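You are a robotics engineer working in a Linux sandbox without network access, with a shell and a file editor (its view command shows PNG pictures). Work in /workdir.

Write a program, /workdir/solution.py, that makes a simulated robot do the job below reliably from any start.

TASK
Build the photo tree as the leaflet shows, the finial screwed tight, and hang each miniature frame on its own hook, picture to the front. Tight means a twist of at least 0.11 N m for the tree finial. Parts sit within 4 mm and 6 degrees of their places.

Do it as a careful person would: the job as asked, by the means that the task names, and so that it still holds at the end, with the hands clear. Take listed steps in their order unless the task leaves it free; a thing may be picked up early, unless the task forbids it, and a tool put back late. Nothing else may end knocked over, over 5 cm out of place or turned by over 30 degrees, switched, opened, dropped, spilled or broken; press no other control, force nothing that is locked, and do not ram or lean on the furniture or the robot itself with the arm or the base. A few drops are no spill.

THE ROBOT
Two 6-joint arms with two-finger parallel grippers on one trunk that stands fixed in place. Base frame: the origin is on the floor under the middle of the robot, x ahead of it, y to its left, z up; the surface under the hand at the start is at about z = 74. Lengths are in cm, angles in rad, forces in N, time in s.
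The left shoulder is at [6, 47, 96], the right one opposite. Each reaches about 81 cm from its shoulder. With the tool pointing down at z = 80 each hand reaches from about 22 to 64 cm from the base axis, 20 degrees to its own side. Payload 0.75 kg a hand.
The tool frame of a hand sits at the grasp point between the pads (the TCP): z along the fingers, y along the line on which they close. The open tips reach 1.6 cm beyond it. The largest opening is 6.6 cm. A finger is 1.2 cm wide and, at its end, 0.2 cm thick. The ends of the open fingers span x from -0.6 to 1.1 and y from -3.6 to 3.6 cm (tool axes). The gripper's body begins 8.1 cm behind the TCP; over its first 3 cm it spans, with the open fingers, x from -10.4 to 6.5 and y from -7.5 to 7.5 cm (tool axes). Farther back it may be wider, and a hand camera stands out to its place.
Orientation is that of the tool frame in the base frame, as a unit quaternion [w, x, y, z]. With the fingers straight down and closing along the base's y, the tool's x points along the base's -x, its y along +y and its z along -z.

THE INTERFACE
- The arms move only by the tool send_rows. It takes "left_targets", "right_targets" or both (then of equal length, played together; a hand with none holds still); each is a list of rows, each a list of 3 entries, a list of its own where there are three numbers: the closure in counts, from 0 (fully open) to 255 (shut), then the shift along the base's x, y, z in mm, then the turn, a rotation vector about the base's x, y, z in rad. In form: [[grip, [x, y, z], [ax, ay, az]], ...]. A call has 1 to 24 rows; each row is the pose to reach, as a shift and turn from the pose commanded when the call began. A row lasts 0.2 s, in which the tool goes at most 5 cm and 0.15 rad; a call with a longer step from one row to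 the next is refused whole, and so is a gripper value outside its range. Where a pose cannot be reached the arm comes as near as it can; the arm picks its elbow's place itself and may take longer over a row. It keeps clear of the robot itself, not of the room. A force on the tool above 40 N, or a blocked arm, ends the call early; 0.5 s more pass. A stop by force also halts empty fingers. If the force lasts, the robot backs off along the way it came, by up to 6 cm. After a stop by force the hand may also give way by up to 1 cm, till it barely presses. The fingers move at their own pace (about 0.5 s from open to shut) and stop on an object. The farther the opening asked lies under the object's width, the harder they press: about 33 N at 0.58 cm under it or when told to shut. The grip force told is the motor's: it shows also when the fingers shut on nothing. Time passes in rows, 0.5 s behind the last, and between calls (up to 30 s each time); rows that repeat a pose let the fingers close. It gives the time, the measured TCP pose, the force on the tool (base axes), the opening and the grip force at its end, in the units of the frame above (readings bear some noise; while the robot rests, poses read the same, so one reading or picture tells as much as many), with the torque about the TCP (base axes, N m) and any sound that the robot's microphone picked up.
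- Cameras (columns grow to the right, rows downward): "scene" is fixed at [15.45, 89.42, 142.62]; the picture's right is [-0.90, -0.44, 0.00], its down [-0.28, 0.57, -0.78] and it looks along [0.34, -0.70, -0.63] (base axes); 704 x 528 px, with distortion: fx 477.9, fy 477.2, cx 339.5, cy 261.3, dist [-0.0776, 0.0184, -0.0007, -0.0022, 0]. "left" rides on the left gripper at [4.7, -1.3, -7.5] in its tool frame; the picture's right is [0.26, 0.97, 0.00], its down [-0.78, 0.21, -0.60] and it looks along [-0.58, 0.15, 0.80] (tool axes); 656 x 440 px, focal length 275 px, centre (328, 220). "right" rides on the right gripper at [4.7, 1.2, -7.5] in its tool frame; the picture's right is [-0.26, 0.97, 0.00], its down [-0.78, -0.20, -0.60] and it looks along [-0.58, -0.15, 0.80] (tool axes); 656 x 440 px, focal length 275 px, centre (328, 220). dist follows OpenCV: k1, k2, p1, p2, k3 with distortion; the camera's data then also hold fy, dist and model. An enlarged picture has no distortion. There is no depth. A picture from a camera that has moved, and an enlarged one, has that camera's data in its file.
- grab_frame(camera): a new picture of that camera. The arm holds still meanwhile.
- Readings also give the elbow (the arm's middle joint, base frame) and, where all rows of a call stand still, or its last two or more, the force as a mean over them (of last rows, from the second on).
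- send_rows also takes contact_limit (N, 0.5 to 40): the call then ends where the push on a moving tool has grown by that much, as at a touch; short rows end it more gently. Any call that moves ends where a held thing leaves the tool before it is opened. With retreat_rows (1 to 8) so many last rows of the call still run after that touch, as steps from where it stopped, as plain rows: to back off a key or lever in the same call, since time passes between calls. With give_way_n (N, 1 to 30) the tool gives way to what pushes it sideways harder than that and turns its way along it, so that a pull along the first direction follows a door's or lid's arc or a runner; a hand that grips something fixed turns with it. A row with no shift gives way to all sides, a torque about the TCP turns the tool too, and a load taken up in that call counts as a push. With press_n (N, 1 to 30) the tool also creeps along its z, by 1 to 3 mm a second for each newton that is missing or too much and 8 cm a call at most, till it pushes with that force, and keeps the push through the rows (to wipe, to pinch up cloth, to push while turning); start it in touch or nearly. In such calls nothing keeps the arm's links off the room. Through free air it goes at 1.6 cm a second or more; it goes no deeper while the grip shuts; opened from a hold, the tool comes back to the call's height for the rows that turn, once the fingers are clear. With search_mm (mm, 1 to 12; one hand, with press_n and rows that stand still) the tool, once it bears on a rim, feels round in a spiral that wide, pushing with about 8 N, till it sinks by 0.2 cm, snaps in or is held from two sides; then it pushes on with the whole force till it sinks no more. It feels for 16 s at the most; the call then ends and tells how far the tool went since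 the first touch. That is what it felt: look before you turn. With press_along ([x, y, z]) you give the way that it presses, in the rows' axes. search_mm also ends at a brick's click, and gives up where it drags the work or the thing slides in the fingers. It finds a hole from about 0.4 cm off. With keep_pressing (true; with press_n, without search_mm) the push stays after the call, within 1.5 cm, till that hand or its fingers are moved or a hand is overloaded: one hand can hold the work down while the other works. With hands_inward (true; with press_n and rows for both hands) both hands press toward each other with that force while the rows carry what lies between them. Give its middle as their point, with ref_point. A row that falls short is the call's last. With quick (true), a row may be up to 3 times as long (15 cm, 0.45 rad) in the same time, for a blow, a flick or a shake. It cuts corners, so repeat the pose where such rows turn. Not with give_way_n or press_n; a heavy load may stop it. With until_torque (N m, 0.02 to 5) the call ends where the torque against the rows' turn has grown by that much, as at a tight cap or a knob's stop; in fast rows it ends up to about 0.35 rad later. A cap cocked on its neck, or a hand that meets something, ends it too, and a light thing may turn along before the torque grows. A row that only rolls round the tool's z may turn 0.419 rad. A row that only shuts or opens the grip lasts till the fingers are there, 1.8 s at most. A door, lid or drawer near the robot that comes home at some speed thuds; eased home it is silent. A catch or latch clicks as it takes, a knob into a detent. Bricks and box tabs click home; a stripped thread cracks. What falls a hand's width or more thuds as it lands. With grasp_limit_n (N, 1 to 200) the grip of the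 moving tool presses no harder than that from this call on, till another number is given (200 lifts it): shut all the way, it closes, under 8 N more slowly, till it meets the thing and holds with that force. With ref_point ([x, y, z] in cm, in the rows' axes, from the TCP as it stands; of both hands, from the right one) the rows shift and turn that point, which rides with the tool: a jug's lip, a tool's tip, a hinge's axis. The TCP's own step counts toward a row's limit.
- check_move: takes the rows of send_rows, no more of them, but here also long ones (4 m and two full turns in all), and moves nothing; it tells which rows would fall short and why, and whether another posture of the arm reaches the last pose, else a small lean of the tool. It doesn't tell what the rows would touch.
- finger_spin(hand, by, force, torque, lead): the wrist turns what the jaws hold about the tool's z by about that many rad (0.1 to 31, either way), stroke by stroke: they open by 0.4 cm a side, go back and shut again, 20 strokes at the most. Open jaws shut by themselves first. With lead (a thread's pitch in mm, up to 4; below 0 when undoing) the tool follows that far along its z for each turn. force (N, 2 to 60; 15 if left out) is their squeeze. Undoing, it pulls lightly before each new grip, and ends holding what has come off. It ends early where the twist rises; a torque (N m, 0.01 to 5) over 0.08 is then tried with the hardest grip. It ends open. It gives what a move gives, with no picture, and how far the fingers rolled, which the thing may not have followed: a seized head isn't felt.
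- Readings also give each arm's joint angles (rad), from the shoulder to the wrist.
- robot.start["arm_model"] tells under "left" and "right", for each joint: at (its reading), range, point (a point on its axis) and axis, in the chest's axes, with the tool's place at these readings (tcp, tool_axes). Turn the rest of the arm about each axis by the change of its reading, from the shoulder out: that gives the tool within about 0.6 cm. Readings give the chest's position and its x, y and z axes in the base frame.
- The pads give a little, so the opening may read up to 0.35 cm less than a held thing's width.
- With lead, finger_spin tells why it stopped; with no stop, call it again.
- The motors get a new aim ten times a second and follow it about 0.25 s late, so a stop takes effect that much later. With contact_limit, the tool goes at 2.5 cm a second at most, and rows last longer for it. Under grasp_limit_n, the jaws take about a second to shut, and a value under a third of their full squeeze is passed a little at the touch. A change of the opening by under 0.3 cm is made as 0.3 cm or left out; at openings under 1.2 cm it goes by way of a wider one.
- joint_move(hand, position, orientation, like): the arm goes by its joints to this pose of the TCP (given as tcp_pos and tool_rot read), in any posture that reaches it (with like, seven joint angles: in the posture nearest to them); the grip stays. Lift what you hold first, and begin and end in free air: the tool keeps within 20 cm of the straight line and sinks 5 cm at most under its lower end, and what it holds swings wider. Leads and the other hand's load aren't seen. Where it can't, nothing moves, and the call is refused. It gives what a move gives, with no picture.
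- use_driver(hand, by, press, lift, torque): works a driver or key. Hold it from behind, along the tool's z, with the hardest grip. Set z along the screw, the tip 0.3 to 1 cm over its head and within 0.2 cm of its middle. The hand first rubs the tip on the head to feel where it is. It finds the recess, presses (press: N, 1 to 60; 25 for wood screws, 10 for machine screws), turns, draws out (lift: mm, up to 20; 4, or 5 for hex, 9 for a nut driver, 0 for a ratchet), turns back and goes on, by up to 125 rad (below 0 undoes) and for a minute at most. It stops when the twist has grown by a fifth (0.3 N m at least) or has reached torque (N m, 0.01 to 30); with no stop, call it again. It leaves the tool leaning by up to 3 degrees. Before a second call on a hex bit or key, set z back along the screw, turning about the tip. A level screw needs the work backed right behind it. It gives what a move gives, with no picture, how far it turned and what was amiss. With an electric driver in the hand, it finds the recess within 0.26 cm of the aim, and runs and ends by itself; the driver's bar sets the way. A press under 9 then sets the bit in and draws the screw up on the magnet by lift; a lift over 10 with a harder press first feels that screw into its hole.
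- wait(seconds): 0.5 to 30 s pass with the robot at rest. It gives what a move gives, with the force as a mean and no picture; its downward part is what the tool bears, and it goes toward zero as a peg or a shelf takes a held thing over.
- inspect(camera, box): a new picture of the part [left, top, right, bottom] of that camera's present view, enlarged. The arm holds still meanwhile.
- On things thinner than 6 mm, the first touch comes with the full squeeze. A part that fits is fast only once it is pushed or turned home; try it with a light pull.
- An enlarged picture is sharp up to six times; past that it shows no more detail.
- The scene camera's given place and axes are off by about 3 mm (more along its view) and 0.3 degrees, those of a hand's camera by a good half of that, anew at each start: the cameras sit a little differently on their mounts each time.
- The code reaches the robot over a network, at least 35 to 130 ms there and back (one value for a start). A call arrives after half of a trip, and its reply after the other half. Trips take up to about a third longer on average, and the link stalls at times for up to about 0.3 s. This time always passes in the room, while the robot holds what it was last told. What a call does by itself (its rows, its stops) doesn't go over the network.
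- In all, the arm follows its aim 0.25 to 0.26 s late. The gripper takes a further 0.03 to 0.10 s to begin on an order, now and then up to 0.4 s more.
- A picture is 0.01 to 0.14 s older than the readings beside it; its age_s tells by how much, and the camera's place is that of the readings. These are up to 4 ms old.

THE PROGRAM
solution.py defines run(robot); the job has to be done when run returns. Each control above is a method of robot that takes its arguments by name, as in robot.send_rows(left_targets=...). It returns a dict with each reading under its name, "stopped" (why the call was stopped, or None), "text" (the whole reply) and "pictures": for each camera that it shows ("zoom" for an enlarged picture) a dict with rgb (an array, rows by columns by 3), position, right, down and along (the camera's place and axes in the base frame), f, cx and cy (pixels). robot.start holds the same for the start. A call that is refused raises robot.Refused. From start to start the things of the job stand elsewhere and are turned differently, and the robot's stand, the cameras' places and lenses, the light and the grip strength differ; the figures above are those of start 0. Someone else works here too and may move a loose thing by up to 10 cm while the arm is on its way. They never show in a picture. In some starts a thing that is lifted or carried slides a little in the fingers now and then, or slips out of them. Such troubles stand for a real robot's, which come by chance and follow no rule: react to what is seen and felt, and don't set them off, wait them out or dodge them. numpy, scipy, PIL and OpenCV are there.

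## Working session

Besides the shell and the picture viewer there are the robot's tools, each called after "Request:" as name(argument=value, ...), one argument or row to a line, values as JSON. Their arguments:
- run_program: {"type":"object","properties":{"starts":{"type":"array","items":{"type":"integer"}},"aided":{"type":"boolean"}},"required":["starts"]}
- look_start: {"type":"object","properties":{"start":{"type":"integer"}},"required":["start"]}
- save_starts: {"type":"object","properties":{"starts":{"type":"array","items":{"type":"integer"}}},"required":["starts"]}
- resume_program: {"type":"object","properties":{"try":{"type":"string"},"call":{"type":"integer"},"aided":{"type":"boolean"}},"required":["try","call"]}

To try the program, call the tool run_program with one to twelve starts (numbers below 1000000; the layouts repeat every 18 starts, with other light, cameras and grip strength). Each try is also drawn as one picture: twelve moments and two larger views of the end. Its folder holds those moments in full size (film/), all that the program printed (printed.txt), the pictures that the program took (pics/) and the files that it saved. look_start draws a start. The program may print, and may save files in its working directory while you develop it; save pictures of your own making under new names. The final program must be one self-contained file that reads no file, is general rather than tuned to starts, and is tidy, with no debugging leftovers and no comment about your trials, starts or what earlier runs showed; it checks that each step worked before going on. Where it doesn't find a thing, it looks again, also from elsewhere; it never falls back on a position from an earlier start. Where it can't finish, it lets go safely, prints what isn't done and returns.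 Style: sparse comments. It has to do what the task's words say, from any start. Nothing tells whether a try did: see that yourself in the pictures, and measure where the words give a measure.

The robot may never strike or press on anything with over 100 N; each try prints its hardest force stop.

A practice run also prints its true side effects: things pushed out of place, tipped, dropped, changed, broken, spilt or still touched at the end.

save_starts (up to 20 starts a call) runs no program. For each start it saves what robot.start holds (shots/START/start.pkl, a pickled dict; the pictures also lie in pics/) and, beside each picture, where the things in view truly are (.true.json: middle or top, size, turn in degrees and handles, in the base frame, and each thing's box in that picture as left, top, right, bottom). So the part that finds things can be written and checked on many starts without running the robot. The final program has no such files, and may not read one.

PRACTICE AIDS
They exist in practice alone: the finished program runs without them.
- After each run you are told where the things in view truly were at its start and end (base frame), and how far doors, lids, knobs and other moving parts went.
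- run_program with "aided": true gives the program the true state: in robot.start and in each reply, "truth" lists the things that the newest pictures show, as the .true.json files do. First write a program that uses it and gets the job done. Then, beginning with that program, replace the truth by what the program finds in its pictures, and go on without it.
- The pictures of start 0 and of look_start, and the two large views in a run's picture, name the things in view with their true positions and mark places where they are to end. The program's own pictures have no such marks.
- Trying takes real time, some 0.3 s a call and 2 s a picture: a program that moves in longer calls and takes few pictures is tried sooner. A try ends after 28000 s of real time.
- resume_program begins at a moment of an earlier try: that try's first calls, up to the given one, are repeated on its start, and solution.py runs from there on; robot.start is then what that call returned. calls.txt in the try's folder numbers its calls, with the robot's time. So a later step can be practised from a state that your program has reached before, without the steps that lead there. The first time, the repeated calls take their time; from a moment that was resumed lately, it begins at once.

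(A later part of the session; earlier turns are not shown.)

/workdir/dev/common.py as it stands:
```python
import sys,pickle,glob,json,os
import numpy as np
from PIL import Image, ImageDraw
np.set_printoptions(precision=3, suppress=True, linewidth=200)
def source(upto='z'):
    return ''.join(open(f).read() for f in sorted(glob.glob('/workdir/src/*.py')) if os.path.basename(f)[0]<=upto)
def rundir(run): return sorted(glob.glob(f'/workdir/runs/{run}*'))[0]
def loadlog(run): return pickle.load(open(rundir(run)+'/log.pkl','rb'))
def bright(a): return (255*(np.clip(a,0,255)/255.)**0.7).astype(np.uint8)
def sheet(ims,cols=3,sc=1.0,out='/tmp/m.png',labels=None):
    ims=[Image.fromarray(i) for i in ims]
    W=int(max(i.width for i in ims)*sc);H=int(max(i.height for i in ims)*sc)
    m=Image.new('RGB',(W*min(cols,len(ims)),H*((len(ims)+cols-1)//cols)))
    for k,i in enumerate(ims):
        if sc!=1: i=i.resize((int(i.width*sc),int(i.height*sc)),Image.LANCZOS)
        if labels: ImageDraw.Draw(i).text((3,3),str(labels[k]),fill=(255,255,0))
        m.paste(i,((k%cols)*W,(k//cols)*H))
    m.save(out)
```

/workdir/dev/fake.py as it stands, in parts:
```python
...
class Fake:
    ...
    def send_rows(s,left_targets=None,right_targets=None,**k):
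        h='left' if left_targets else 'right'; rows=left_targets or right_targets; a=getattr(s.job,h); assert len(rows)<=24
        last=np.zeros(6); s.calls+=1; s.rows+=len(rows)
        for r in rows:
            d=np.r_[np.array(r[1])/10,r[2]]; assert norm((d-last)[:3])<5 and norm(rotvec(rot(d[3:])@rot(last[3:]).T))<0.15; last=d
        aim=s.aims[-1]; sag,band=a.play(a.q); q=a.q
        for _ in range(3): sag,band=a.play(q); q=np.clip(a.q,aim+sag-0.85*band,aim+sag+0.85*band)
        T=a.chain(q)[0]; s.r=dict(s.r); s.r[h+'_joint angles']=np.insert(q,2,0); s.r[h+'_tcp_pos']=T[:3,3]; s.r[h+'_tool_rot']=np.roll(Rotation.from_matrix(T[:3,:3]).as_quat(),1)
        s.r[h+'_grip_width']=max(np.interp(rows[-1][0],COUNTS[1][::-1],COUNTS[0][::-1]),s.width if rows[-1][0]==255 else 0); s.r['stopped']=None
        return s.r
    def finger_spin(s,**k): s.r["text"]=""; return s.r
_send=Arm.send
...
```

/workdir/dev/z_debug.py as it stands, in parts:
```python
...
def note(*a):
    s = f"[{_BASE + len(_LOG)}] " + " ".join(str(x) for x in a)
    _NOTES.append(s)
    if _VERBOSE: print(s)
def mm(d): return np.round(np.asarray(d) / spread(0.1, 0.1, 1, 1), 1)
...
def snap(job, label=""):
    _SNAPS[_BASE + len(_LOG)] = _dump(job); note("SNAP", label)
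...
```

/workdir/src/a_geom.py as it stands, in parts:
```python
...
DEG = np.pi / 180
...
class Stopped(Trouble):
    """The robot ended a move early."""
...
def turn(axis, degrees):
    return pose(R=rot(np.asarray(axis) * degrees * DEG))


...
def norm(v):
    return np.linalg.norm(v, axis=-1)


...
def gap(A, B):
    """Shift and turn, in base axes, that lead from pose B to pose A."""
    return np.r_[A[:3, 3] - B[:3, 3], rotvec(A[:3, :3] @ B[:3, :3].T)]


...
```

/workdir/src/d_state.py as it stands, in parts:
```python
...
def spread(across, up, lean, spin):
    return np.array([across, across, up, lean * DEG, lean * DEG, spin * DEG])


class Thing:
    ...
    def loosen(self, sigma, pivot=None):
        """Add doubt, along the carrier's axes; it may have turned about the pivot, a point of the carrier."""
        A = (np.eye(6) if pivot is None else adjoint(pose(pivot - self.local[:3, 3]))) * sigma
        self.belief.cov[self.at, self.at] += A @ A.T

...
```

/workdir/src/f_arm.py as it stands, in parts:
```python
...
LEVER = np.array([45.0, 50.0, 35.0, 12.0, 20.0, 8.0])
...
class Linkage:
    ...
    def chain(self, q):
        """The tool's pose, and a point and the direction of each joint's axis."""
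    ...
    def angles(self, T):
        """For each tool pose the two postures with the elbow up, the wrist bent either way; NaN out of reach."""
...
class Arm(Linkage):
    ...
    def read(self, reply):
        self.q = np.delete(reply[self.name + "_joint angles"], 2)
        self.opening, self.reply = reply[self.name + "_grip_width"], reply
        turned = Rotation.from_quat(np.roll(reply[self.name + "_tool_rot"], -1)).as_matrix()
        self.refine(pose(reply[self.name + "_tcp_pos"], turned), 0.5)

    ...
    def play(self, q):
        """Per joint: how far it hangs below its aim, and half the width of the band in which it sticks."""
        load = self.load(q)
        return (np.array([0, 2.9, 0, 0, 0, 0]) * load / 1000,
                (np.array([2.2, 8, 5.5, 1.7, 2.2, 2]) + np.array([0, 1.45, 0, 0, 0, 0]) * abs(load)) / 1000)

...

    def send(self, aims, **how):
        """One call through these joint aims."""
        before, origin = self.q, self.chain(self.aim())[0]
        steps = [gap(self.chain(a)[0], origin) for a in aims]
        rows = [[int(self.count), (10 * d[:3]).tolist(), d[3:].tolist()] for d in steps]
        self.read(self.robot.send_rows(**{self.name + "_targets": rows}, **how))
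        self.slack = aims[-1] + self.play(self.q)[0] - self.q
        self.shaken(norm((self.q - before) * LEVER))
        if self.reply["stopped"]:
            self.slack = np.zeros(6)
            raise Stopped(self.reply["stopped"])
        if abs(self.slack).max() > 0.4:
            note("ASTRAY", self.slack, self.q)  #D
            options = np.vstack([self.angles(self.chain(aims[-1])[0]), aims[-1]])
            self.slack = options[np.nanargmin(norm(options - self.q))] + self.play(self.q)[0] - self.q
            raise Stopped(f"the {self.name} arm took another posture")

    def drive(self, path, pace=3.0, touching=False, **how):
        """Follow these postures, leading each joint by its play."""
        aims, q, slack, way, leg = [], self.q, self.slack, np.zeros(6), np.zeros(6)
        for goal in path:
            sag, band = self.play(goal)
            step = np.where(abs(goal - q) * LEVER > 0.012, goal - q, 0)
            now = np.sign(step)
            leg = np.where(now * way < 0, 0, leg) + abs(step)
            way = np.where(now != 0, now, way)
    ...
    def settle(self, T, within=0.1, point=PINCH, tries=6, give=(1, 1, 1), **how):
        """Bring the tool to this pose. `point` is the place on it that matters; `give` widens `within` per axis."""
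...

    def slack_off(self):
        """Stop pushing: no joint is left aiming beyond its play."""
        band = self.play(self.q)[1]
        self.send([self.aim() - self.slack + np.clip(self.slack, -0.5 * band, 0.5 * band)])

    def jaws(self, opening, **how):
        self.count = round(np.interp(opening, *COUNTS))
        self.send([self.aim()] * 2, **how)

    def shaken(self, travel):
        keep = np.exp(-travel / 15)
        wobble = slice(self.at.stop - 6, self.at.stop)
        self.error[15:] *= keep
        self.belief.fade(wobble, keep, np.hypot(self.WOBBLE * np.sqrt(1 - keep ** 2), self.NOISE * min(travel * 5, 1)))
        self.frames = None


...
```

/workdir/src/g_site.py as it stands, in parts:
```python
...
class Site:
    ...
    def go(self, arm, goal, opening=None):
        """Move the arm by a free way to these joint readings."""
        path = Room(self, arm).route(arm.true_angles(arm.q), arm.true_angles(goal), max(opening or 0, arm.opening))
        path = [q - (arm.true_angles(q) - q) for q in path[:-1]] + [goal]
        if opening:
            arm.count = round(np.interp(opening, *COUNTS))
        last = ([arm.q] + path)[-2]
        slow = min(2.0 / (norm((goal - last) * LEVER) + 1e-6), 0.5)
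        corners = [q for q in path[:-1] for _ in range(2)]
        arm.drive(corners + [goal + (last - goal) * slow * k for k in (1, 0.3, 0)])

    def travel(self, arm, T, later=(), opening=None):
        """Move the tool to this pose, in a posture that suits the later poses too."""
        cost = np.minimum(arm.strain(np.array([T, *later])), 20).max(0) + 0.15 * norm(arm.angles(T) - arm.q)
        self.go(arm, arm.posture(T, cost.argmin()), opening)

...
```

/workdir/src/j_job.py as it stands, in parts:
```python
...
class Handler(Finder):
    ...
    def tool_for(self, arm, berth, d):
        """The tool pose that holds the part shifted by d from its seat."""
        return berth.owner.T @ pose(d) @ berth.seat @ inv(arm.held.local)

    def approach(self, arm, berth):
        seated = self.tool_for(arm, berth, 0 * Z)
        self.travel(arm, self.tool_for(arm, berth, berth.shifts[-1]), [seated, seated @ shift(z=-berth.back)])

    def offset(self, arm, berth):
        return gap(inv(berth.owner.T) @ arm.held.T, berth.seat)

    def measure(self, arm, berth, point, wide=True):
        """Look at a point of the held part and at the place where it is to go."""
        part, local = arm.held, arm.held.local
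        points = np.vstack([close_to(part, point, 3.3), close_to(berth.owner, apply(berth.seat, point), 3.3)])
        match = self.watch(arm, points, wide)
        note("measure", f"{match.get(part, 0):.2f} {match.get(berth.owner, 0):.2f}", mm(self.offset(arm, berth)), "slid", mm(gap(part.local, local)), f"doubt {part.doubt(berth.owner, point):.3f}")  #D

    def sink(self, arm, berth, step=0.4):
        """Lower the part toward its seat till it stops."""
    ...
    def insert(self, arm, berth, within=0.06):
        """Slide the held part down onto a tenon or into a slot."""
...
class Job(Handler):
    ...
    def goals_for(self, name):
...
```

```bash
cd /workdir && python3 - <<'E'
s=open('src/g_site.py').read()
a=s.index('        last = ([arm.q] + path)[-2]'); b=s.index('    def travel(self')
s=s[:a]+'''        legs = []
        for a, b in zip([arm.q] + path, path):
            if a[4] * b[4] < 0:
                ends = np.sort(np.clip((np.array([-0.25, 0.25]) - a[4]) / (b[4] - a[4]), 0, 1))
                before, a = a + (b - a) * ends[:, None]
                arm.drive(legs + [before])
                arm.swing(a)
                legs = []
            legs += [b, b]
        slow = min(2.0 / (norm((goal - a) * LEVER) + 1e-6), 0.5)
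        arm.drive(legs[:-2] + [goal + (a - goal) * slow * k for k in (1, 0.3, 0)])

'''+s[b:]
open('src/g_site.py','w').write(s)
s=open('src/f_arm.py').read()
a=s.index('    def send(self, aims'); b=s.index('    def drive(self')
s=s[:a]+'''    def moved(self, reply, aim=None):
        before = self.q
        self.read(reply)
        self.shaken(norm((self.q - before) * LEVER))
        self.slack = np.zeros(6) if aim is None or reply["stopped"] else aim + self.play(self.q)[0] - self.q
        if reply["stopped"]:
            raise Stopped(reply["stopped"])
        if "out of reach" in reply["text"] or abs(self.slack).max() > 0.4:
            note("ASTRAY", self.slack, self.q, reply["text"][-300:])  #D
            self.slack = np.zeros(6)
            raise Stopped(f"the {self.name} arm fell short")

    def send(self, aims, **how):
        """One call through these joint aims."""
        origin = self.chain(self.aim())[0]
        steps = [gap(self.chain(a)[0], origin) for a in aims]
        rows = [[int(self.count), (10 * d[:3]).tolist(), d[3:].tolist()] for d in steps]
        self.moved(self.robot.send_rows(**{self.name + "_targets": rows}, **how), aims[-1])

    def swing(self, q):
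        """A move by the joints, for where rows cannot go: through a straight wrist."""
        aim = q - self.play(q)[0]
        T = self.chain(aim)[0]
        turned = np.roll(Rotation.from_matrix(T[:3, :3]).as_quat(), 1)
        self.moved(self.robot.joint_move(hand=self.name, position=T[:3, 3].tolist(), orientation=turned.tolist(),
                                         like=np.insert(aim, 2, 0).tolist()), aim)

'''+s[b:]
open('src/f_arm.py','w').write(s)
s=open('dev/fake.py').read()
s=s.replace("s.r['stopped']=None\n","s.r['stopped']=None; s.r['text']=''\n")
s=s.replace("    def finger_spin(","""    def joint_move(s,hand,like,**k): s.aims=[np.delete(like,2)]; return s.send_rows(**{hand+'_targets':[[getattr(s.job,hand).count,[0,0,0],[0,0,0]]]})
    def finger_spin(""")
open('dev/fake.py','w').write(s)
E
cat > dev/x_spin.py <<'E'

def _script(job):
    global _VERBOSE
    arm = job.left; part = arm.held; berth = job.goals_for("finial")[0]
    q = min((arm.angles(job.tool_for(arm, berth, 0 * Z))), key=lambda q: abs(q[3]))
    berth.seat = berth.seat @ turn(Z, (2.0 * arm.side - q[5]) * arm.side / DEG)
    job.approach(arm, berth)
    job.measure(arm, berth, 0 * Z)
    arm.settle(job.tool_for(arm, berth, Z * 1.45), 0.15, part.local[:3, 3], 3)
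    job.measure(arm, berth, 0 * Z, False)
    arm.settle(job.tool_for(arm, berth, Z * 1.15), 0.05, part.local[:3, 3], 8, (1, 1, 2.5))
    job.sink(arm, berth, 0.25)
    job.measure(arm, berth, 0 * Z, False)
    snap(job, "on stud")
    for by in (6.28, 12, 25):
        r = job.robot.finger_spin(hand=arm.name, by=by, torque=0.15, lead=1.0, force=20)
        arm.moved(dict(r, stopped=None))
        note(r["t"], arm.q, arm.opening, r["left_wrist_force"], r["left_ft_torque"], r["text"].split("\n")[-4:], mm(job.offset(arm, berth)))
        part.loosen(spread(0.1, 0.3, 1, 0.1))
        job.measure(arm, berth, 0 * Z)
        snap(job, "spun")
E
python3 dev/make.py 4 019:346 dev/x_spin.py
```

```text
(no output)
```

Request:
resume_program(
  try="019_start4",
  call=346,
)

```text
start 4: the program ran to its end; ended at 604 s after 20 calls; force stops 0; side effects: none; picture: runs/021_start4/film.png
truly, at the start (base frame, cm): plain trunk piece middle [49.8, 17.4, 79.1], turned -96.0 degrees; long branch middle [41.1, 36.9, 77.5], turned -6.0 degrees; plain trunk piece middle [42.8, 18.1, 79.1], turned -96.0 degrees; middle branch middle [44.5, 30.6, 77.5], turned -6.0 degrees; threaded trunk piece middle [35.8, 18.7, 78.8], turned -96.0 degrees; short branch middle [48.4, 24.1, 77.5], turned -6.0 degrees; title plate middle [33.6, -40.5, 76.0], turned -86.0 degrees; red miniature frame middle [42.1, -39.9, 78.6], turned -86.0 degrees; blue miniature frame middle [50.0, -31.0, 78.6], turned -86.0 degrees; green miniature frame middle [42.7, -48.2, 78.6], turned -86.0 degrees; yellow miniature frame middle [50.6, -39.3, 78.6], turned -86.0 degrees; white miniature frame middle [51.1, -47.6, 78.6], turned -86.0 degrees; purple miniature frame middle [41.5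, -31.6, 78.6], turned -86.0 degrees; tree finial middle [27.7, 21.8, 76.1], turned 52.0 degrees; tree foot middle [45.0, -8.0, 75.8], turned -90.0 degrees; miniature board middle [41.1, -40.0, 74.8], turned -86.0 degrees
truly, at the end (base frame, cm): plain trunk piece middle [36.5, 4.2, 88.0], turned -79.0 degrees; long branch middle [35.6, 4.0, 84.0], turned -79.0 degrees; plain trunk piece middle [36.4, 4.2, 80.5], turned -79.0 degrees; middle branch middle [35.6, 4.0, 91.5], turned -80.0 degrees; threaded trunk piece middle [36.5, 4.2, 95.2], turned -77.0 degrees; short branch middle [35.6, 4.0, 99.0], turned -73.0 degrees; title plate middle [32.3, 3.4, 76.6], turned -78.0 degrees; red miniature frame middle [42.0, -39.9, 78.6], turned -86.0 degrees; blue miniature frame middle [49.9, -31.0, 78.6], turned -86.0 degrees; green miniature frame middle [42.6, -48.2, 78.6], turned -86.0 degrees; yellow miniature frame middle [50.5, -39.3, 78.6], turned -86.0 degrees; white miniature frame middle [51.0, -47.6, 78.6], turned -86.0 degrees; purple miniature frame middle [41.4, -31.6, 78.6], turned -86.0 degrees; tree finial middle [36.5, 4.2, 100.5], turned -62.0 degrees; tree foot middle [36.4, 4.2, 75.8], turned -78.0 degrees; miniature board middle [41.0, -40.0, 74.8], turned -86.0 degrees
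calls 20 wall 76 cpu 5
```

```bash
cd /workdir && cut -c1-420 runs/021_start4/notes.txt; C=3 S=0.75 python3 dev/show.py 021 347-370
```

```text
[350] measure 0.73 0.71 [ 1.7 -1.2 25.6 -0.1  1.3  0.3] slid [ 0.2 -0.  -0.2  0.  -0.2 -0.1] doubt 0.059
[352] measure 0.77 0.72 [-0.3 -0.5 14.7  0.1 -0.2  0.1] slid [ 0.1 -0.  -0.1  0.   0.1 -0.1] doubt 0.066
[354]   down [ 0.8 -0.8  9.9 -0.3 -0.1 -0.1] [-15.4, 21.9, -8.5]
[355]   down [-0.3  0.7 10.   0.2 -0.1 -0. ] [18.7, -24.0, 11.3]
[356]   down [ 0.2 -0.3  9.9  0.2 -0.6 -0.1] [17.2, -21.3, 12.3]
[357] measure 0.77 0.67 [ 0.3 -0.4  9.6  0.3 -0.5  0.1] slid [ 0.   0.  -0.  -0.  -0.1 -0.2] doubt 0.064
[357] SNAP on stud
[358] 595.4 [ 0.92  0.74  0.45  0.04  1.98 -2.45] 6.58 [11.0, -15.4, 5.8] [0.03, 0.13, -0.02] ['chest axes: [[1.0, 0.0, 0.0], [0.0, 1.0, 0.0], [0.0, 0.0, 1.0]]', 'stopped: the force on the tool changed by as much as was asked; the commanded pose is now the measured one', 'fingers rolled: 4.747', 'strokes: 3'] [ -3.   -0.5  40.1   0.1  -0.6 107.7]
[360] measure 0.16 0.07 [ -2.3   1.1  43.2   0.5  -2.1 107.8] slid [ 2.5 -0.  -2.  -0.1  1.2  0. ] doubt 0.090
[360] SNAP spun
[361] 600.6 [ 0.92  0.7   0.52  0.04  1.94 -2.45] 0.0 [11.7, -14.5, 6.6] [0.04, 0.11, 0.0] ['chest axes: [[1.0, 0.0, 0.0], [0.0, 1.0, 0.0], [0.0, 0.0, 1.0]]', 'fingers rolled: 0.0', 'strokes: 0', 'stopped: the jaws are shut, and hold nothing'] [ -3.5   1.5  43.4   0.   -2.8 107.9]
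[363] measure 0.19 0.08 [ -2.8   0.9  44.8   0.4  -3.7 107.8] slid [ 0.2  0.6 -0.9  0.1  0.7  0. ] doubt 0.349
[363] SNAP spun
[364] 603.7 [ 0.92  0.7   0.52  0.04  1.94 -2.45] 0.0 [9.9, -13.2, 4.8] [0.02, 0.12, -0.02] ['chest axes: [[1.0, 0.0, 0.0], [0.0, 1.0, 0.0], [0.0, 0.0, 1.0]]', 'fingers rolled: 0.0', 'strokes: 0', 'stopped: the jaws are shut, and hold nothing'] [ -2.6   0.8  44.7   0.4  -3.7 107.9]
[366] measure 0.31 0.04 [ -1.3   1.8  45.9   1.4  -6.  107.8] slid [ 1.7  1.  -0.8  0.4  2.1 -0. ] doubt 0.250
[366] SNAP spun
```

View /tmp/m.png

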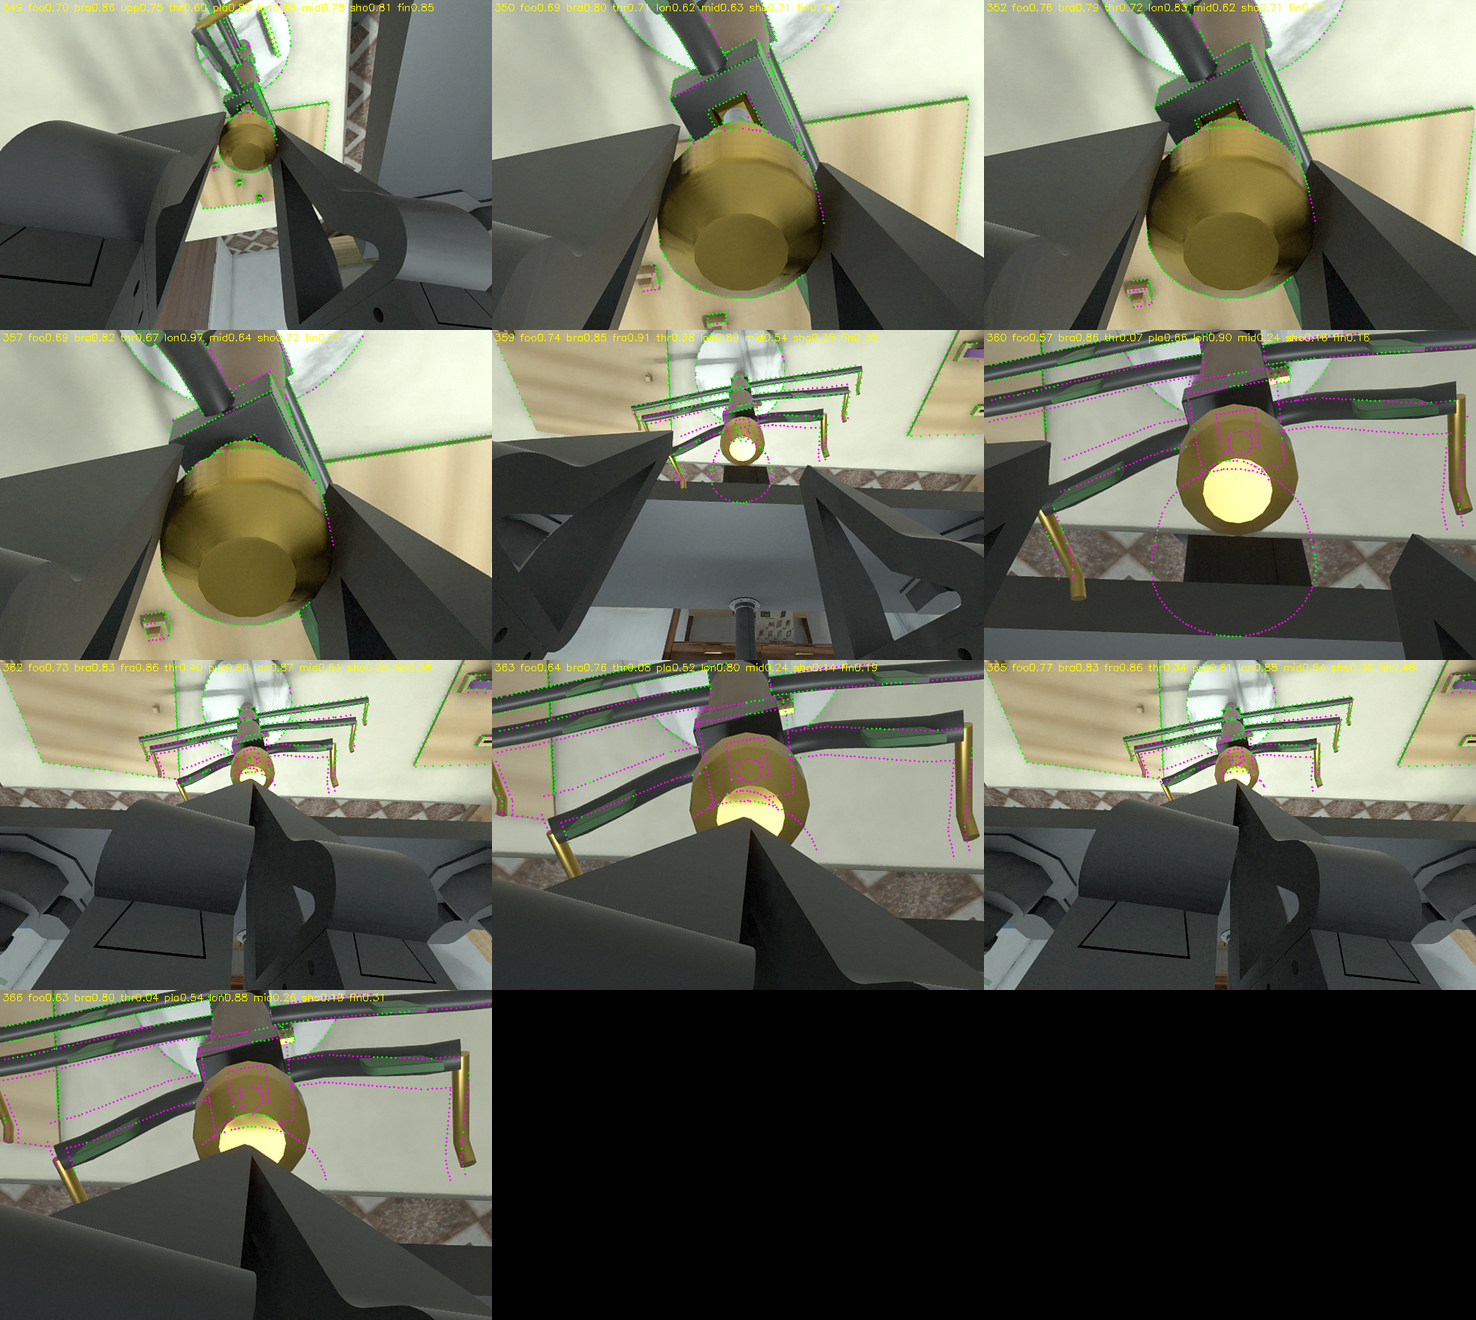

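```bash
cd /workdir && python3 - <<'E'
s=open('src/f_arm.py').read()
s=s.replace('''    def slack_off(self):''','''    def roll(self, angle, step=0.4, **how):
        """Turn the last joint alone; a positive angle screws in."""
        n = int(abs(angle) / step) + 1
        aims = [self.aim() + np.eye(6)[5] * -self.side * angle * min(i / n, 1) for i in range(1, n + 3)]
        for i in range(0, len(aims), 24):
            self.send(aims[i:i + 24], **how)

    def slack_off(self):''')
open('src/f_arm.py','w').write(s)
E
cat > dev/x_spin.py <<'E'

def _script(job):
    arm = job.left; part = arm.held; berth = job.goals_for("finial")[0]
    q = min((arm.angles(job.tool_for(arm, berth, 0 * Z))), key=lambda q: abs(q[3]))
    berth.seat = berth.seat @ turn(Z, (2.3 * arm.side - q[5]) * arm.side / DEG)
    job.approach(arm, berth)
    job.measure(arm, berth, 0 * Z)
    for k in range(4):
        arm.settle(job.tool_for(arm, berth, Z * 1.45), 0.15, part.local[:3, 3], 3)
        job.measure(arm, berth, 0 * Z, False)
        arm.settle(job.tool_for(arm, berth, Z * 1.15), 0.05, part.local[:3, 3], 8, (1, 1, 2.5))
        note("ready", mm(job.offset(arm, berth)))
        job.sink(arm, berth, 0.35)
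        job.measure(arm, berth, 0 * Z, False)
        if job.offset(arm, berth)[2] < 0.75: break
    snap(job, "on stud")
    def tell(s):
        r = arm.reply; note(s, r["t"], arm.q, np.round(arm.slack * 1000), arm.opening, r["left_grip_force"], r["left_wrist_force"], r["left_ft_torque"], r["stopped"], [l for l in r["text"].split("\n") if not l.startswith(("left_", "right", "chest", "t:", "left j"))], mm(job.offset(arm, berth)))
    for k in range(8):
        try:
            arm.roll(4.6, 0.2, until_torque=0.06)
        except Stopped:
            tell("stop"); snap(job, "stop"); break
        tell("turned")
        arm.jaws(3.3)
        arm.roll(-4.6)
        part.loosen(spread(0.05, 0.15, 0.5, 0.1))
        job.measure(arm, berth, 0 * Z, False)
        arm.jaws(0)
        tell("shut")
        snap(job, "stroke")
    job.measure(arm, berth, 0 * Z)
E
python3 dev/make.py 4 019:346 dev/x_spin.py
```

```text
(no output)
```

Request:
resume_program(
  try="019_start4",
  call=346,
)

```text
start 4: the program ran to its end; ended at 688 s after 63 calls; force stops 0; side effects: pt finial is still touched; picture: runs/022_start4/film.png
truly, at the start (base frame, cm): plain trunk piece middle [49.8, 17.4, 79.1], turned -96.0 degrees; long branch middle [41.1, 36.9, 77.5], turned -6.0 degrees; plain trunk piece middle [42.8, 18.1, 79.1], turned -96.0 degrees; middle branch middle [44.5, 30.6, 77.5], turned -6.0 degrees; threaded trunk piece middle [35.8, 18.7, 78.8], turned -96.0 degrees; short branch middle [48.4, 24.1, 77.5], turned -6.0 degrees; title plate middle [33.6, -40.5, 76.0], turned -86.0 degrees; red miniature frame middle [42.1, -39.9, 78.6], turned -86.0 degrees; blue miniature frame middle [50.0, -31.0, 78.6], turned -86.0 degrees; green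 miniature frame middle [42.7, -48.2, 78.6], turned -86.0 degrees; yellow miniature frame middle [50.6, -39.3, 78.6], turned -86.0 degrees; white miniature frame middle [51.1, -47.6, 78.6], turned -86.0 degrees; purple miniature frame middle [41.5, -31.6, 78.6], turned -86.0 degrees; tree finial middle [27.7, 21.8, 76.1], turned 52.0 degrees; tree foot middle [45.0, -8.0, 75.8], turned -90.0 degrees; miniature board middle [41.1, -40.0, 74.8], turned -86.0 degrees
truly, at the end (base frame, cm): plain trunk piece middle [36.4, 4.2, 88.0], turned -87.0 degrees; long branch middle [35.5, 4.0, 84.0], turned -83.0 degrees; plain trunk piece middle [36.4, 4.2, 80.5], turned -83.0 degrees; middle branch middle [35.5, 4.1, 91.5], turned -87.0 degrees; threaded trunk piece middle [36.4, 4.2, 95.2], turned -90.0 degrees; short branch middle [35.4, 4.2, 99.0], turned -91.0 degrees; title plate middle [32.3, 3.4, 76.6], turned -78.0 degrees; red miniature frame middle [42.0, -39.9, 78.6], turned -86.0 degrees; blue miniature frame middle [49.9, -31.0, 78.6], turned -86.0 degrees; green miniature frame middle [42.6, -48.2, 78.6], turned -86.0 degrees; yellow miniature frame middle [50.5, -39.3, 78.6], turned -86.0 degrees; white miniature frame middle [51.0, -47.6, 78.6], turned -86.0 degrees; purple miniature frame middle [41.4, -31.6, 78.6], turned -86.0 degrees; tree finial middle [36.3, 4.2, 100.0], turned -77.0 degrees; tree foot middle [36.4, 4.2, 75.8], turned -78.0 degrees; miniature board middle [41.0, -40.0, 74.8], turned -86.0 degrees
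calls 63 wall 203 cpu 8
```

```bash
cd /workdir && cut -c1-330 runs/022_start4/notes.txt
```

```text
[350] measure 0.72 0.70 [ 1.8 -1.3 26.3 -0.3  1.1  0.3] slid [ 0.2 -0.  -0.2 -0.  -0.  -0. ] doubt 0.058
[353] measure 0.73 0.74 [ 0.   0.2 15.2  0.2 -0.1 -0.1] slid [ 0.1 -0.  -0.2  0.1 -0.1 -0. ] doubt 0.064
[355] ready [-0.4 -0.1 11.6  0.  -0.2  0.1]
[356]   down [-1.6 -0.6  5.9 -0.3  0.6 -0.1] [5.1, -4.3, 5.8]
[357]   down [-0.9  0.3  5.5  0.2 -0.3 -0.2] [16.8, -22.2, 11.6]
[358]   down [-1.1  0.   5.5  0.1 -0.  -0.1] [-15.1, 19.9, -5.1]
[359] measure 0.75 0.67 [-1.   0.1  5.8  0.  -0.2 -0.1] slid [ 0.1 -0.  -0.1  0.   0.1  0.1] doubt 0.062
[359] SNAP on stud
[361] turned 563.4 [ 0.93  0.68  0.68  0.04  1.82 -2.33] [ 1. 25. -8. -2.  1. -5.] 2.44 30.2 [-11.8, 15.3, -4.3] [-0.34, -0.3, 0.06] None [] [-0.3 -0.6  4.5  0.5  0.  96.9]
[364] measure 0.72 0.82 [-1.  -0.2  3.2 -0.1  0.  -0.3] slid [-0.2 -0.8 -4.6  0.3  0.6  0.1] doubt 0.065
[365] shut 569.9 [0.93 0.69 0.68 0.03 1.82 2.26] [ 0. 15. -8.  2. -4.  3.] 2.34 29.1 [-7.2, 8.7, 0.0] [0.03, 0.07, 0.01] None [] [-0.9 -0.2  2.8 -0.1  0.  -0.2]
[365] SNAP stroke
[367] turned 580.1 [ 0.93  0.69  0.68  0.04  1.82 -2.33] [  3.  15. -13.  -1.  -2.  -6.] 2.29 30.1 [-15.4, 20.9, -4.9] [-0.18, -0.32, 0.11] None [] [-2.7  0.   2.1  1.7  0.7 96.9]
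[370] measure 0.76 0.74 [-1.  -0.1  4.5  0.1 -0.2  0. ] slid [ 0.4  0.3  0.1  0.2  0.  -0.1] doubt 0.070
[371] shut 586.8 [0.93 0.7  0.68 0.03 1.83 2.26] [ 2. 13. -5.  1. -6. -2.] 2.34 30.7 [-14.2, 19.3, -3.4] [-0.27, -0.15, 0.02] None [] [-0.9 -0.   4.3  0.  -0.2  0.1]
[371] SNAP stroke
[373] turned 596.3 [ 0.93  0.69  0.69  0.04  1.82 -2.33] [  3.  19. -21.   1.   6.  -6.] 2.31 29.8 [-11.0, 17.1, -0.1] [-0.14, -0.08, 0.06] None [] [-1.9  0.6  2.6  1.8  0.4 96.9]
[376] measure 0.75 0.70 [-0.9 -0.1  3.3  0.2 -0.1 -0.2] slid [ 0.2  0.2  1.4  0.  -0.1  0.2] doubt 0.072
[377] shut 602.8 [0.93 0.7  0.67 0.03 1.83 2.26] [ 3. 14. -5.  1. -4. -1.] 2.42 30.4 [-9.3, 13.4, -0.2] [-0.1, 0.0, -0.03] None [] [-0.7 -0.   3.2  0.2 -0.1 -0.1]
[377] SNAP stroke
[379] turned 612.7 [ 0.93  0.69  0.69  0.04  1.81 -2.33] [  2.  21. -19.  -3.  10.  -7.] 2.42 30.0 [-11.9, 15.0, -1.8] [-0.29, -0.26, 0.05] None [] [-0.3 -0.   2.9  1.4  0.2 96.6]
[382] measure 0.77 0.71 [-1.2 -0.1  2.5  0.2 -0.2 -0.5] slid [-0.9 -0.5  0.7 -0.1 -0.   0.1] doubt 0.069
[383] shut 619.0 [0.93 0.69 0.69 0.03 1.82 2.26] [ -0.  19. -17.   1.   3.  -0.] 2.47 29.9 [-6.9, 8.5, 1.1] [0.03, 0.12, 0.01] None [] [-1.2 -0.3  2.2  0.2 -0.2 -0.5]
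[383] SNAP stroke
[385] turned 629.3 [ 0.93  0.69  0.69  0.04  1.81 -2.34] [  1.  18. -17.  -4.   9.  -7.] 2.47 29.8 [-7.6, 10.2, -0.8] [-0.33, -0.32, 0.06] None [] [-0.5 -1.   1.6  1.3  0.2 96.4]
[388] measure 0.73 0.75 [-1.1 -0.1  2.1  0.4 -0.  -0.2] slid [ 0.4  0.7  0.1  0.2 -0.1 -0.2] doubt 0.069
[389] shut 635.8 [0.93 0.7  0.67 0.03 1.83 2.26] [ 2. 11. -3.  2. -5. -1.] 2.44 30.3 [-13.9, 19.0, -3.1] [-0.31, -0.16, -0.01] None [] [-1.   0.3  1.8  0.4  0.  -0.1]
[389] SNAP stroke
[391] turned 646.5 [ 0.93  0.69  0.69  0.04  1.81 -2.33] [  2.  21. -25.  -4.  16. -11.] 2.44 29.8 [7.7, -8.8, 7.0] [0.11, -0.05, 0.12] None [] [ 0.3 -0.6  1.1  1.4  0.2 96.8]
[394] measure 0.76 0.71 [-1.2 -0.2  1.2  0.1 -0.1 -0.4] slid [-0.4 -0.6  1.2 -0.2  0.1  0.1] doubt 0.069
[395] shut 653.1 [0.93 0.69 0.68 0.03 1.82 2.26] [  1.  15. -11.   0.  -2.  -3.] 2.44 30.2 [-7.7, 8.9, -0.5] [0.0, 0.03, -0.05] None [] [-1.2 -0.3  0.9  0.1 -0.  -0.3]
[395] SNAP stroke
[397] turned 664.2 [ 0.93  0.68  0.7   0.04  1.8  -2.33] [  2.  25. -31.  -3.  20. -15.] 2.44 30.1 [3.0, -5.9, 6.2] [0.02, -0.13, 0.1] None [] [-0.4 -0.4  0.4  1.1 -0.2 96.8]
[400] measure 0.73 0.77 [-0.9 -0.   0.4  0.4 -0.5 -0.5] slid [0.7 0.7 0.4 0.3 0.4 0. ] doubt 0.070
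[401] shut 670.7 [0.93 0.7  0.67 0.03 1.83 2.26] [ 1. 12. -8.  3. -4. -5.] 2.44 29.8 [7.5, -10.2, 10.5] [0.22, 0.18, -0.02] None [] [-0.9 -0.3 -0.   0.3 -0.5 -0.2]
[401] SNAP stroke
[403] turned 681.0 [ 0.93  0.68  0.7   0.04  1.8  -2.33] [  2.  26. -34.  -5.  18. -12.] 2.44 30.3 [-5.2, 4.8, 0.7] [-0.3, -0.35, 0.1] None [] [-0.  -0.7 -0.4  1.7 -0.2 96.6]
[406] measure 0.68 0.75 [-1.2 -0.1 -0.9  0.3 -0.1 -0.4] slid [ 0.2 -0.9  1.6 -0.1 -0.4  0. ] doubt 0.107
[407] shut 687.6 [0.93 0.69 0.68 0.03 1.82 2.26] [  1.  18. -16.   2.  -2.  -5.] 2.44 30.0 [-8.4, 10.7, 0.2] [-0.07, -0.03, 0.0] None [] [-1.1 -0.1 -1.1  0.4 -0.  -0.3]
[407] SNAP stroke
[409] measure 0.41 0.57 [ 0.  -0.8  0.3 -0.8 -2.4 -0.3] slid [ 1.3  0.3 -1.  -0.1  2.6 -0.1] doubt 0.057
```

```bash
cd /workdir && cat > dev/x_spin2.py <<'E'

def _script(job):
    arm = job.left; part = arm.held; berth = job.goals_for("finial")[0]
    def tell(s):
        r = arm.reply; note(s, r["t"], arm.q[5].round(3), np.round(arm.slack * 1000), arm.opening, r["left_wrist_force"], r["left_ft_torque"], r["stopped"], [l for l in r["text"].split("\n") if not l.startswith(("left_", "right", "chest", "t:", "left j", "truth"))])
    def truth():
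        r = job.robot.grab_frame(camera="scene")
        t = r.get("truth"); t = t["things"] if isinstance(t, dict) and "things" in t else t
        note([(x["name"][:9], x["yaw"], x["centre"][2]) for x in t if "frame" not in x["name"] and "board" not in x["name"]])
        return t
    note([x for x in truth() if "finial" in x["name"]])
    for k in range(22):
        try: arm.roll(0.2, 0.07)
        except Stopped: pass
        tell("turned")
        if k % 3 == 2 or abs(arm.slack[5]) > 0.012: truth()
        if abs(arm.slack[5]) > 0.035: break
E
python3 dev/make.py 4 022:407 dev/x_spin2.py
```

```text
(no output)
```

Request:
resume_program(
  try="022_start4",
  call=407,
  aided=true,
)

```text
start 4: the program ran to its end; ended at 708 s after 23 calls; force stops 0; side effects: pt finial is still touched; picture: runs/023_start4/film.png
truly, at the start (base frame, cm): plain trunk piece middle [49.8, 17.4, 79.1], turned -96.0 degrees; long branch middle [41.1, 36.9, 77.5], turned -6.0 degrees; plain trunk piece middle [42.8, 18.1, 79.1], turned -96.0 degrees; middle branch middle [44.5, 30.6, 77.5], turned -6.0 degrees; threaded trunk piece middle [35.8, 18.7, 78.8], turned -96.0 degrees; short branch middle [48.4, 24.1, 77.5], turned -6.0 degrees; title plate middle [33.6, -40.5, 76.0], turned -86.0 degrees; red miniature frame middle [42.1, -39.9, 78.6], turned -86.0 degrees; blue miniature frame middle [50.0, -31.0, 78.6], turned -86.0 degrees; green miniature frame middle [42.7, -48.2, 78.6], turned -86.0 degrees; yellow miniature frame middle [50.6, -39.3, 78.6], turned -86.0 degrees; white miniature frame middle [51.1, -47.6, 78.6], turned -86.0 degrees; purple miniature frame middle [41.5, -31.6, 78.6], turned -86.0 degrees; tree finial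 middle [27.7, 21.8, 76.1], turned 52.0 degrees; tree foot middle [45.0, -8.0, 75.8], turned -90.0 degrees; miniature board middle [41.1, -40.0, 74.8], turned -86.0 degrees
truly, at the end (base frame, cm): long branch middle [35.5, 4.2, 84.0], turned -90.0 degrees; plain trunk piece middle [36.4, 4.2, 80.5], turned -88.0 degrees; middle branch middle [35.6, 4.4, 91.5], turned -105.0 degrees; threaded trunk piece middle [36.4, 4.2, 95.2], turned -114.0 degrees; short branch middle [35.6, 4.6, 99.0], turned -116.0 degrees; title plate middle [32.3, 3.4, 76.6], turned -79.0 degrees; red miniature frame middle [42.0, -39.9, 78.6], turned -86.0 degrees; blue miniature frame middle [49.9, -31.0, 78.6], turned -86.0 degrees; green miniature frame middle [42.6, -48.2, 78.6], turned -86.0 degrees; yellow miniature frame middle [50.5, -39.3, 78.6], turned -86.0 degrees; white miniature frame middle [51.0, -47.6, 78.6], turned -86.0 degrees; purple miniature frame middle [41.4, -31.6, 78.6], turned -86.0 degrees; tree finial middle [36.5, 4.2, 100.0], turned 162.0 degrees; tree foot middle [36.4, 4.2, 75.8], turned -79.0 degrees; miniature board middle [41.0, -40.0, 74.8], turned -86.0 degrees; branch board middle [40.2, 27.8, 75.4], turned -96.0 degrees
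calls 23 wall 46 cpu 1
```

```bash
cd /workdir && cut -c1-330 runs/023_start4/notes.txt | head -50
```

```text
[408] [('long bran', -83.0, 84.0), ('plain tru', -83.0, 80.5), ('middle br', -87.0, 91.5), ('threaded ', -90.0, 95.2), ('short bra', -91.0, 99.0), ('title pla', -78.0, 76.6), ('tree fini', -77.0, 100.0), ('tree foot', -78.0, 75.8)]
[408] [{'name': 'tree finial', 'centre': [36.3, 4.2, 100.0], 'size': [2.6, 2.6, 3.0], 'yaw': -77.0, 'tilt': 0, 'foot_top_z': [98.5, 101.5]}]
[409] turned 689.4 2.066 [  1.  16. -13.   2.  -1. -14.] 2.44 [-10.1, 14.3, -0.4] [-0.16, 0.01, 0.04] None []
[410] [('long bran', -83.0, 84.0), ('plain tru', -83.0, 80.5), ('middle br', -87.0, 91.5), ('threaded ', -91.0, 95.2), ('short bra', -92.0, 99.0), ('title pla', -78.0, 76.6), ('tree fini', -87.0, 100.0), ('tree foot', -78.0, 75.8)]
[411] turned 691.1 1.866 [  1.  14.  -9.   4.  -5. -14.] 2.44 [-11.9, 16.1, -0.1] [-0.18, -0.06, 0.03] None []
[412] [('long bran', -83.0, 84.0), ('plain tru', -83.0, 80.5), ('middle br', -87.0, 91.5), ('threaded ', -92.0, 95.2), ('short bra', -93.0, 99.0), ('title pla', -78.0, 76.6), ('tree fini', -99.0, 100.0), ('tree foot', -78.0, 75.8)]
[413] turned 692.9 1.665 [  1.  14. -10.   5.  -1. -13.] 2.44 [5.0, -5.8, 7.2] [0.1, 0.19, 0.03] None []
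[414] [('long bran', -83.0, 84.0), ('plain tru', -83.0, 80.5), ('middle br', -87.0, 91.5), ('threaded ', -92.0, 95.2), ('short bra', -93.0, 99.0), ('title pla', -78.0, 76.6), ('tree fini', -110.0, 100.0), ('tree foot', -78.0, 75.8)]
[415] turned 694.7 1.468 [  1.  14. -10.   6.  -1. -16.] 2.44 [-3.7, 6.2, 0.9] [-0.2, -0.06, 0.01] None []
[416] [('long bran', -83.0, 84.0), ('plain tru', -83.0, 80.5), ('middle br', -87.0, 91.5), ('threaded ', -92.0, 95.2), ('short bra', -93.0, 99.0), ('title pla', -78.0, 76.6), ('tree fini', -122.0, 100.0), ('tree foot', -78.0, 75.8)]
[417] turned 696.5 1.264 [  1.  14. -10.   8.  -1. -12.] 2.44 [4.1, -4.2, 6.6] [0.06, 0.11, 0.04] None []
[418] [('long bran', -83.0, 84.0), ('plain tru', -83.0, 80.5), ('middle br', -88.0, 91.5), ('threaded ', -92.0, 95.2), ('short bra', -93.0, 99.0), ('title pla', -78.0, 76.6), ('tree fini', -133.0, 100.0), ('tree foot', -78.0, 75.8)]
[419] turned 698.3 1.066 [  1.  18. -16.   8.   5. -14.] 2.44 [-7.6, 10.4, 0.6] [-0.12, -0.33, 0.08] None []
[420] [('long bran', -83.0, 84.0), ('plain tru', -83.0, 80.5), ('middle br', -88.0, 91.5), ('threaded ', -92.0, 95.2), ('short bra', -93.0, 99.0), ('title pla', -78.0, 76.6), ('tree fini', -145.0, 100.0), ('tree foot', -78.0, 75.8)]
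[421] turned 700.1 0.873 [  0.  21. -23.   9.  11. -21.] 2.44 [16.0, -19.3, 16.4] [0.35, 0.22, 0.08] None []
[422] [('long bran', -84.0, 84.0), ('plain tru', -83.0, 80.5), ('middle br', -91.0, 91.5), ('threaded ', -96.0, 95.2), ('short bra', -97.0, 99.0), ('title pla', -78.0, 76.6), ('tree fini', -156.0, 100.0), ('tree foot', -78.0, 75.8)]
[423] turned 701.9 0.677 [  0.  23. -25.   9.  13. -25.] 2.44 [-1.7, 1.2, 3.4] [0.1, -0.1, 0.18] None []
[424] [('long bran', -85.0, 84.0), ('plain tru', -84.0, 80.5), ('middle br', -95.0, 91.5), ('threaded ', -101.0, 95.2), ('short bra', -102.0, 99.0), ('title pla', -78.0, 76.6), ('tree fini', -167.0, 100.0), ('tree foot', -79.0, 75.8)]
[425] turned 703.7 0.475 [  1.  23. -25.   9.  13. -23.] 2.44 [0.0, 0.2, 4.9] [0.15, -0.08, 0.22] None []
[426] [('long bran', -87.0, 84.0), ('plain tru', -86.0, 80.5), ('middle br', -99.0, 91.5), ('threaded ', -107.0, 95.2), ('short bra', -108.0, 99.0), ('title pla', -78.0, 76.6), ('tree fini', -179.0, 100.0), ('tree foot', -79.0, 75.8)]
[427] turned 705.5 0.283 [  0.  22. -25.   9.  14. -31.] 2.44 [-3.2, 3.3, 1.0] [0.08, -0.16, 0.38] None []
[428] [('long bran', -89.0, 84.0), ('plain tru', -87.0, 80.5), ('middle br', -103.0, 91.5), ('threaded ', -111.0, 95.2), ('short bra', -112.0, 99.0), ('title pla', -79.0, 76.6), ('tree fini', 171.0, 100.0), ('tree foot', -79.0, 75.8)]
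[429] turned 707.3 0.091 [  0.  22. -25.   7.  14. -39.] 2.44 [4.2, -3.8, 6.7] [0.17, 0.21, 0.4] None []
[430] [('long bran', -90.0, 84.0), ('plain tru', -88.0, 80.5), ('middle br', -105.0, 91.5), ('threaded ', -114.0, 95.2), ('short bra', -116.0, 99.0), ('title pla', -79.0, 76.6), ('tree fini', 162.0, 100.0), ('tree foot', -79.0, 75.8)]
```

```bash
cd /workdir && sed -i 's/for k in range(22):/for k in range(19):/; s/if k % 3 == 2 or abs(arm.slack\[5\]) > 0.012: truth()/if k>9: truth()/; s/if abs(arm.slack\[5\]) > 0.035: break/pass/' dev/x_spin2.py && cat >> dev/x_spin2.py <<'E'
    for k in range(6):
        arm.roll(-0.2, 0.07); tell("back"); truth()
E
python3 dev/make.py 4 022:407 dev/x_spin2.py
```

```text
(no output)
```

Request:
resume_program(
  try="022_start4",
  call=407,
  aided=true,
)

```text
start 4: the program ran to its end; ended at 731 s after 41 calls; force stops 0; side effects: pt finial is still touched; picture: runs/024_start4/film.png
truly, at the start (base frame, cm): plain trunk piece middle [49.8, 17.4, 79.1], turned -96.0 degrees; long branch middle [41.1, 36.9, 77.5], turned -6.0 degrees; plain trunk piece middle [42.8, 18.1, 79.1], turned -96.0 degrees; middle branch middle [44.5, 30.6, 77.5], turned -6.0 degrees; threaded trunk piece middle [35.8, 18.7, 78.8], turned -96.0 degrees; short branch middle [48.4, 24.1, 77.5], turned -6.0 degrees; title plate middle [33.6, -40.5, 76.0], turned -86.0 degrees; red miniature frame middle [42.1, -39.9, 78.6], turned -86.0 degrees; blue miniature frame middle [50.0, -31.0, 78.6], turned -86.0 degrees; green miniature frame middle [42.7, -48.2, 78.6], turned -86.0 degrees; yellow miniature frame middle [50.6, -39.3, 78.6], turned -86.0 degrees; white miniature frame middle [51.1, -47.6, 78.6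], turned -86.0 degrees; purple miniature frame middle [41.5, -31.6, 78.6], turned -86.0 degrees; tree finial middle [27.7, 21.8, 76.1], turned 52.0 degrees; tree foot middle [45.0, -8.0, 75.8], turned -90.0 degrees; miniature board middle [41.1, -40.0, 74.8], turned -86.0 degrees
truly, at the end (base frame, cm): plain trunk piece middle [36.4, 4.1, 88.0], turned -58.0 degrees; long branch middle [35.6, 3.8, 84.0], turned -70.0 degrees; plain trunk piece middle [36.4, 4.2, 80.5], turned -70.0 degrees; middle branch middle [35.6, 3.6, 91.5], turned -57.0 degrees; threaded trunk piece middle [36.4, 4.1, 95.2], turned -47.0 degrees; short branch middle [35.6, 3.4, 99.0], turned -48.0 degrees; title plate middle [32.3, 3.4, 76.6], turned -79.0 degrees; red miniature frame middle [42.0, -39.9, 78.6], turned -86.0 degrees; blue miniature frame middle [49.9, -31.0, 78.6], turned -86.0 degrees; green miniature frame middle [42.6, -48.2, 78.6], turned -86.0 degrees; yellow miniature frame middle [50.5, -39.3, 78.6], turned -86.0 degrees; white miniature frame middle [51.0, -47.6, 78.6], turned -86.0 degrees; purple miniature frame middle [41.4, -31.6, 78.6], turned -86.0 degrees; tree finial middle [36.3, 4.0, 100.0], turned -137.0 degrees; tree foot middle [36.4, 4.2, 75.8], turned -79.0 degrees; miniature board middle [41.0, -40.0, 74.8], turned -86.0 degrees
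calls 41 wall 95 cpu 1
```

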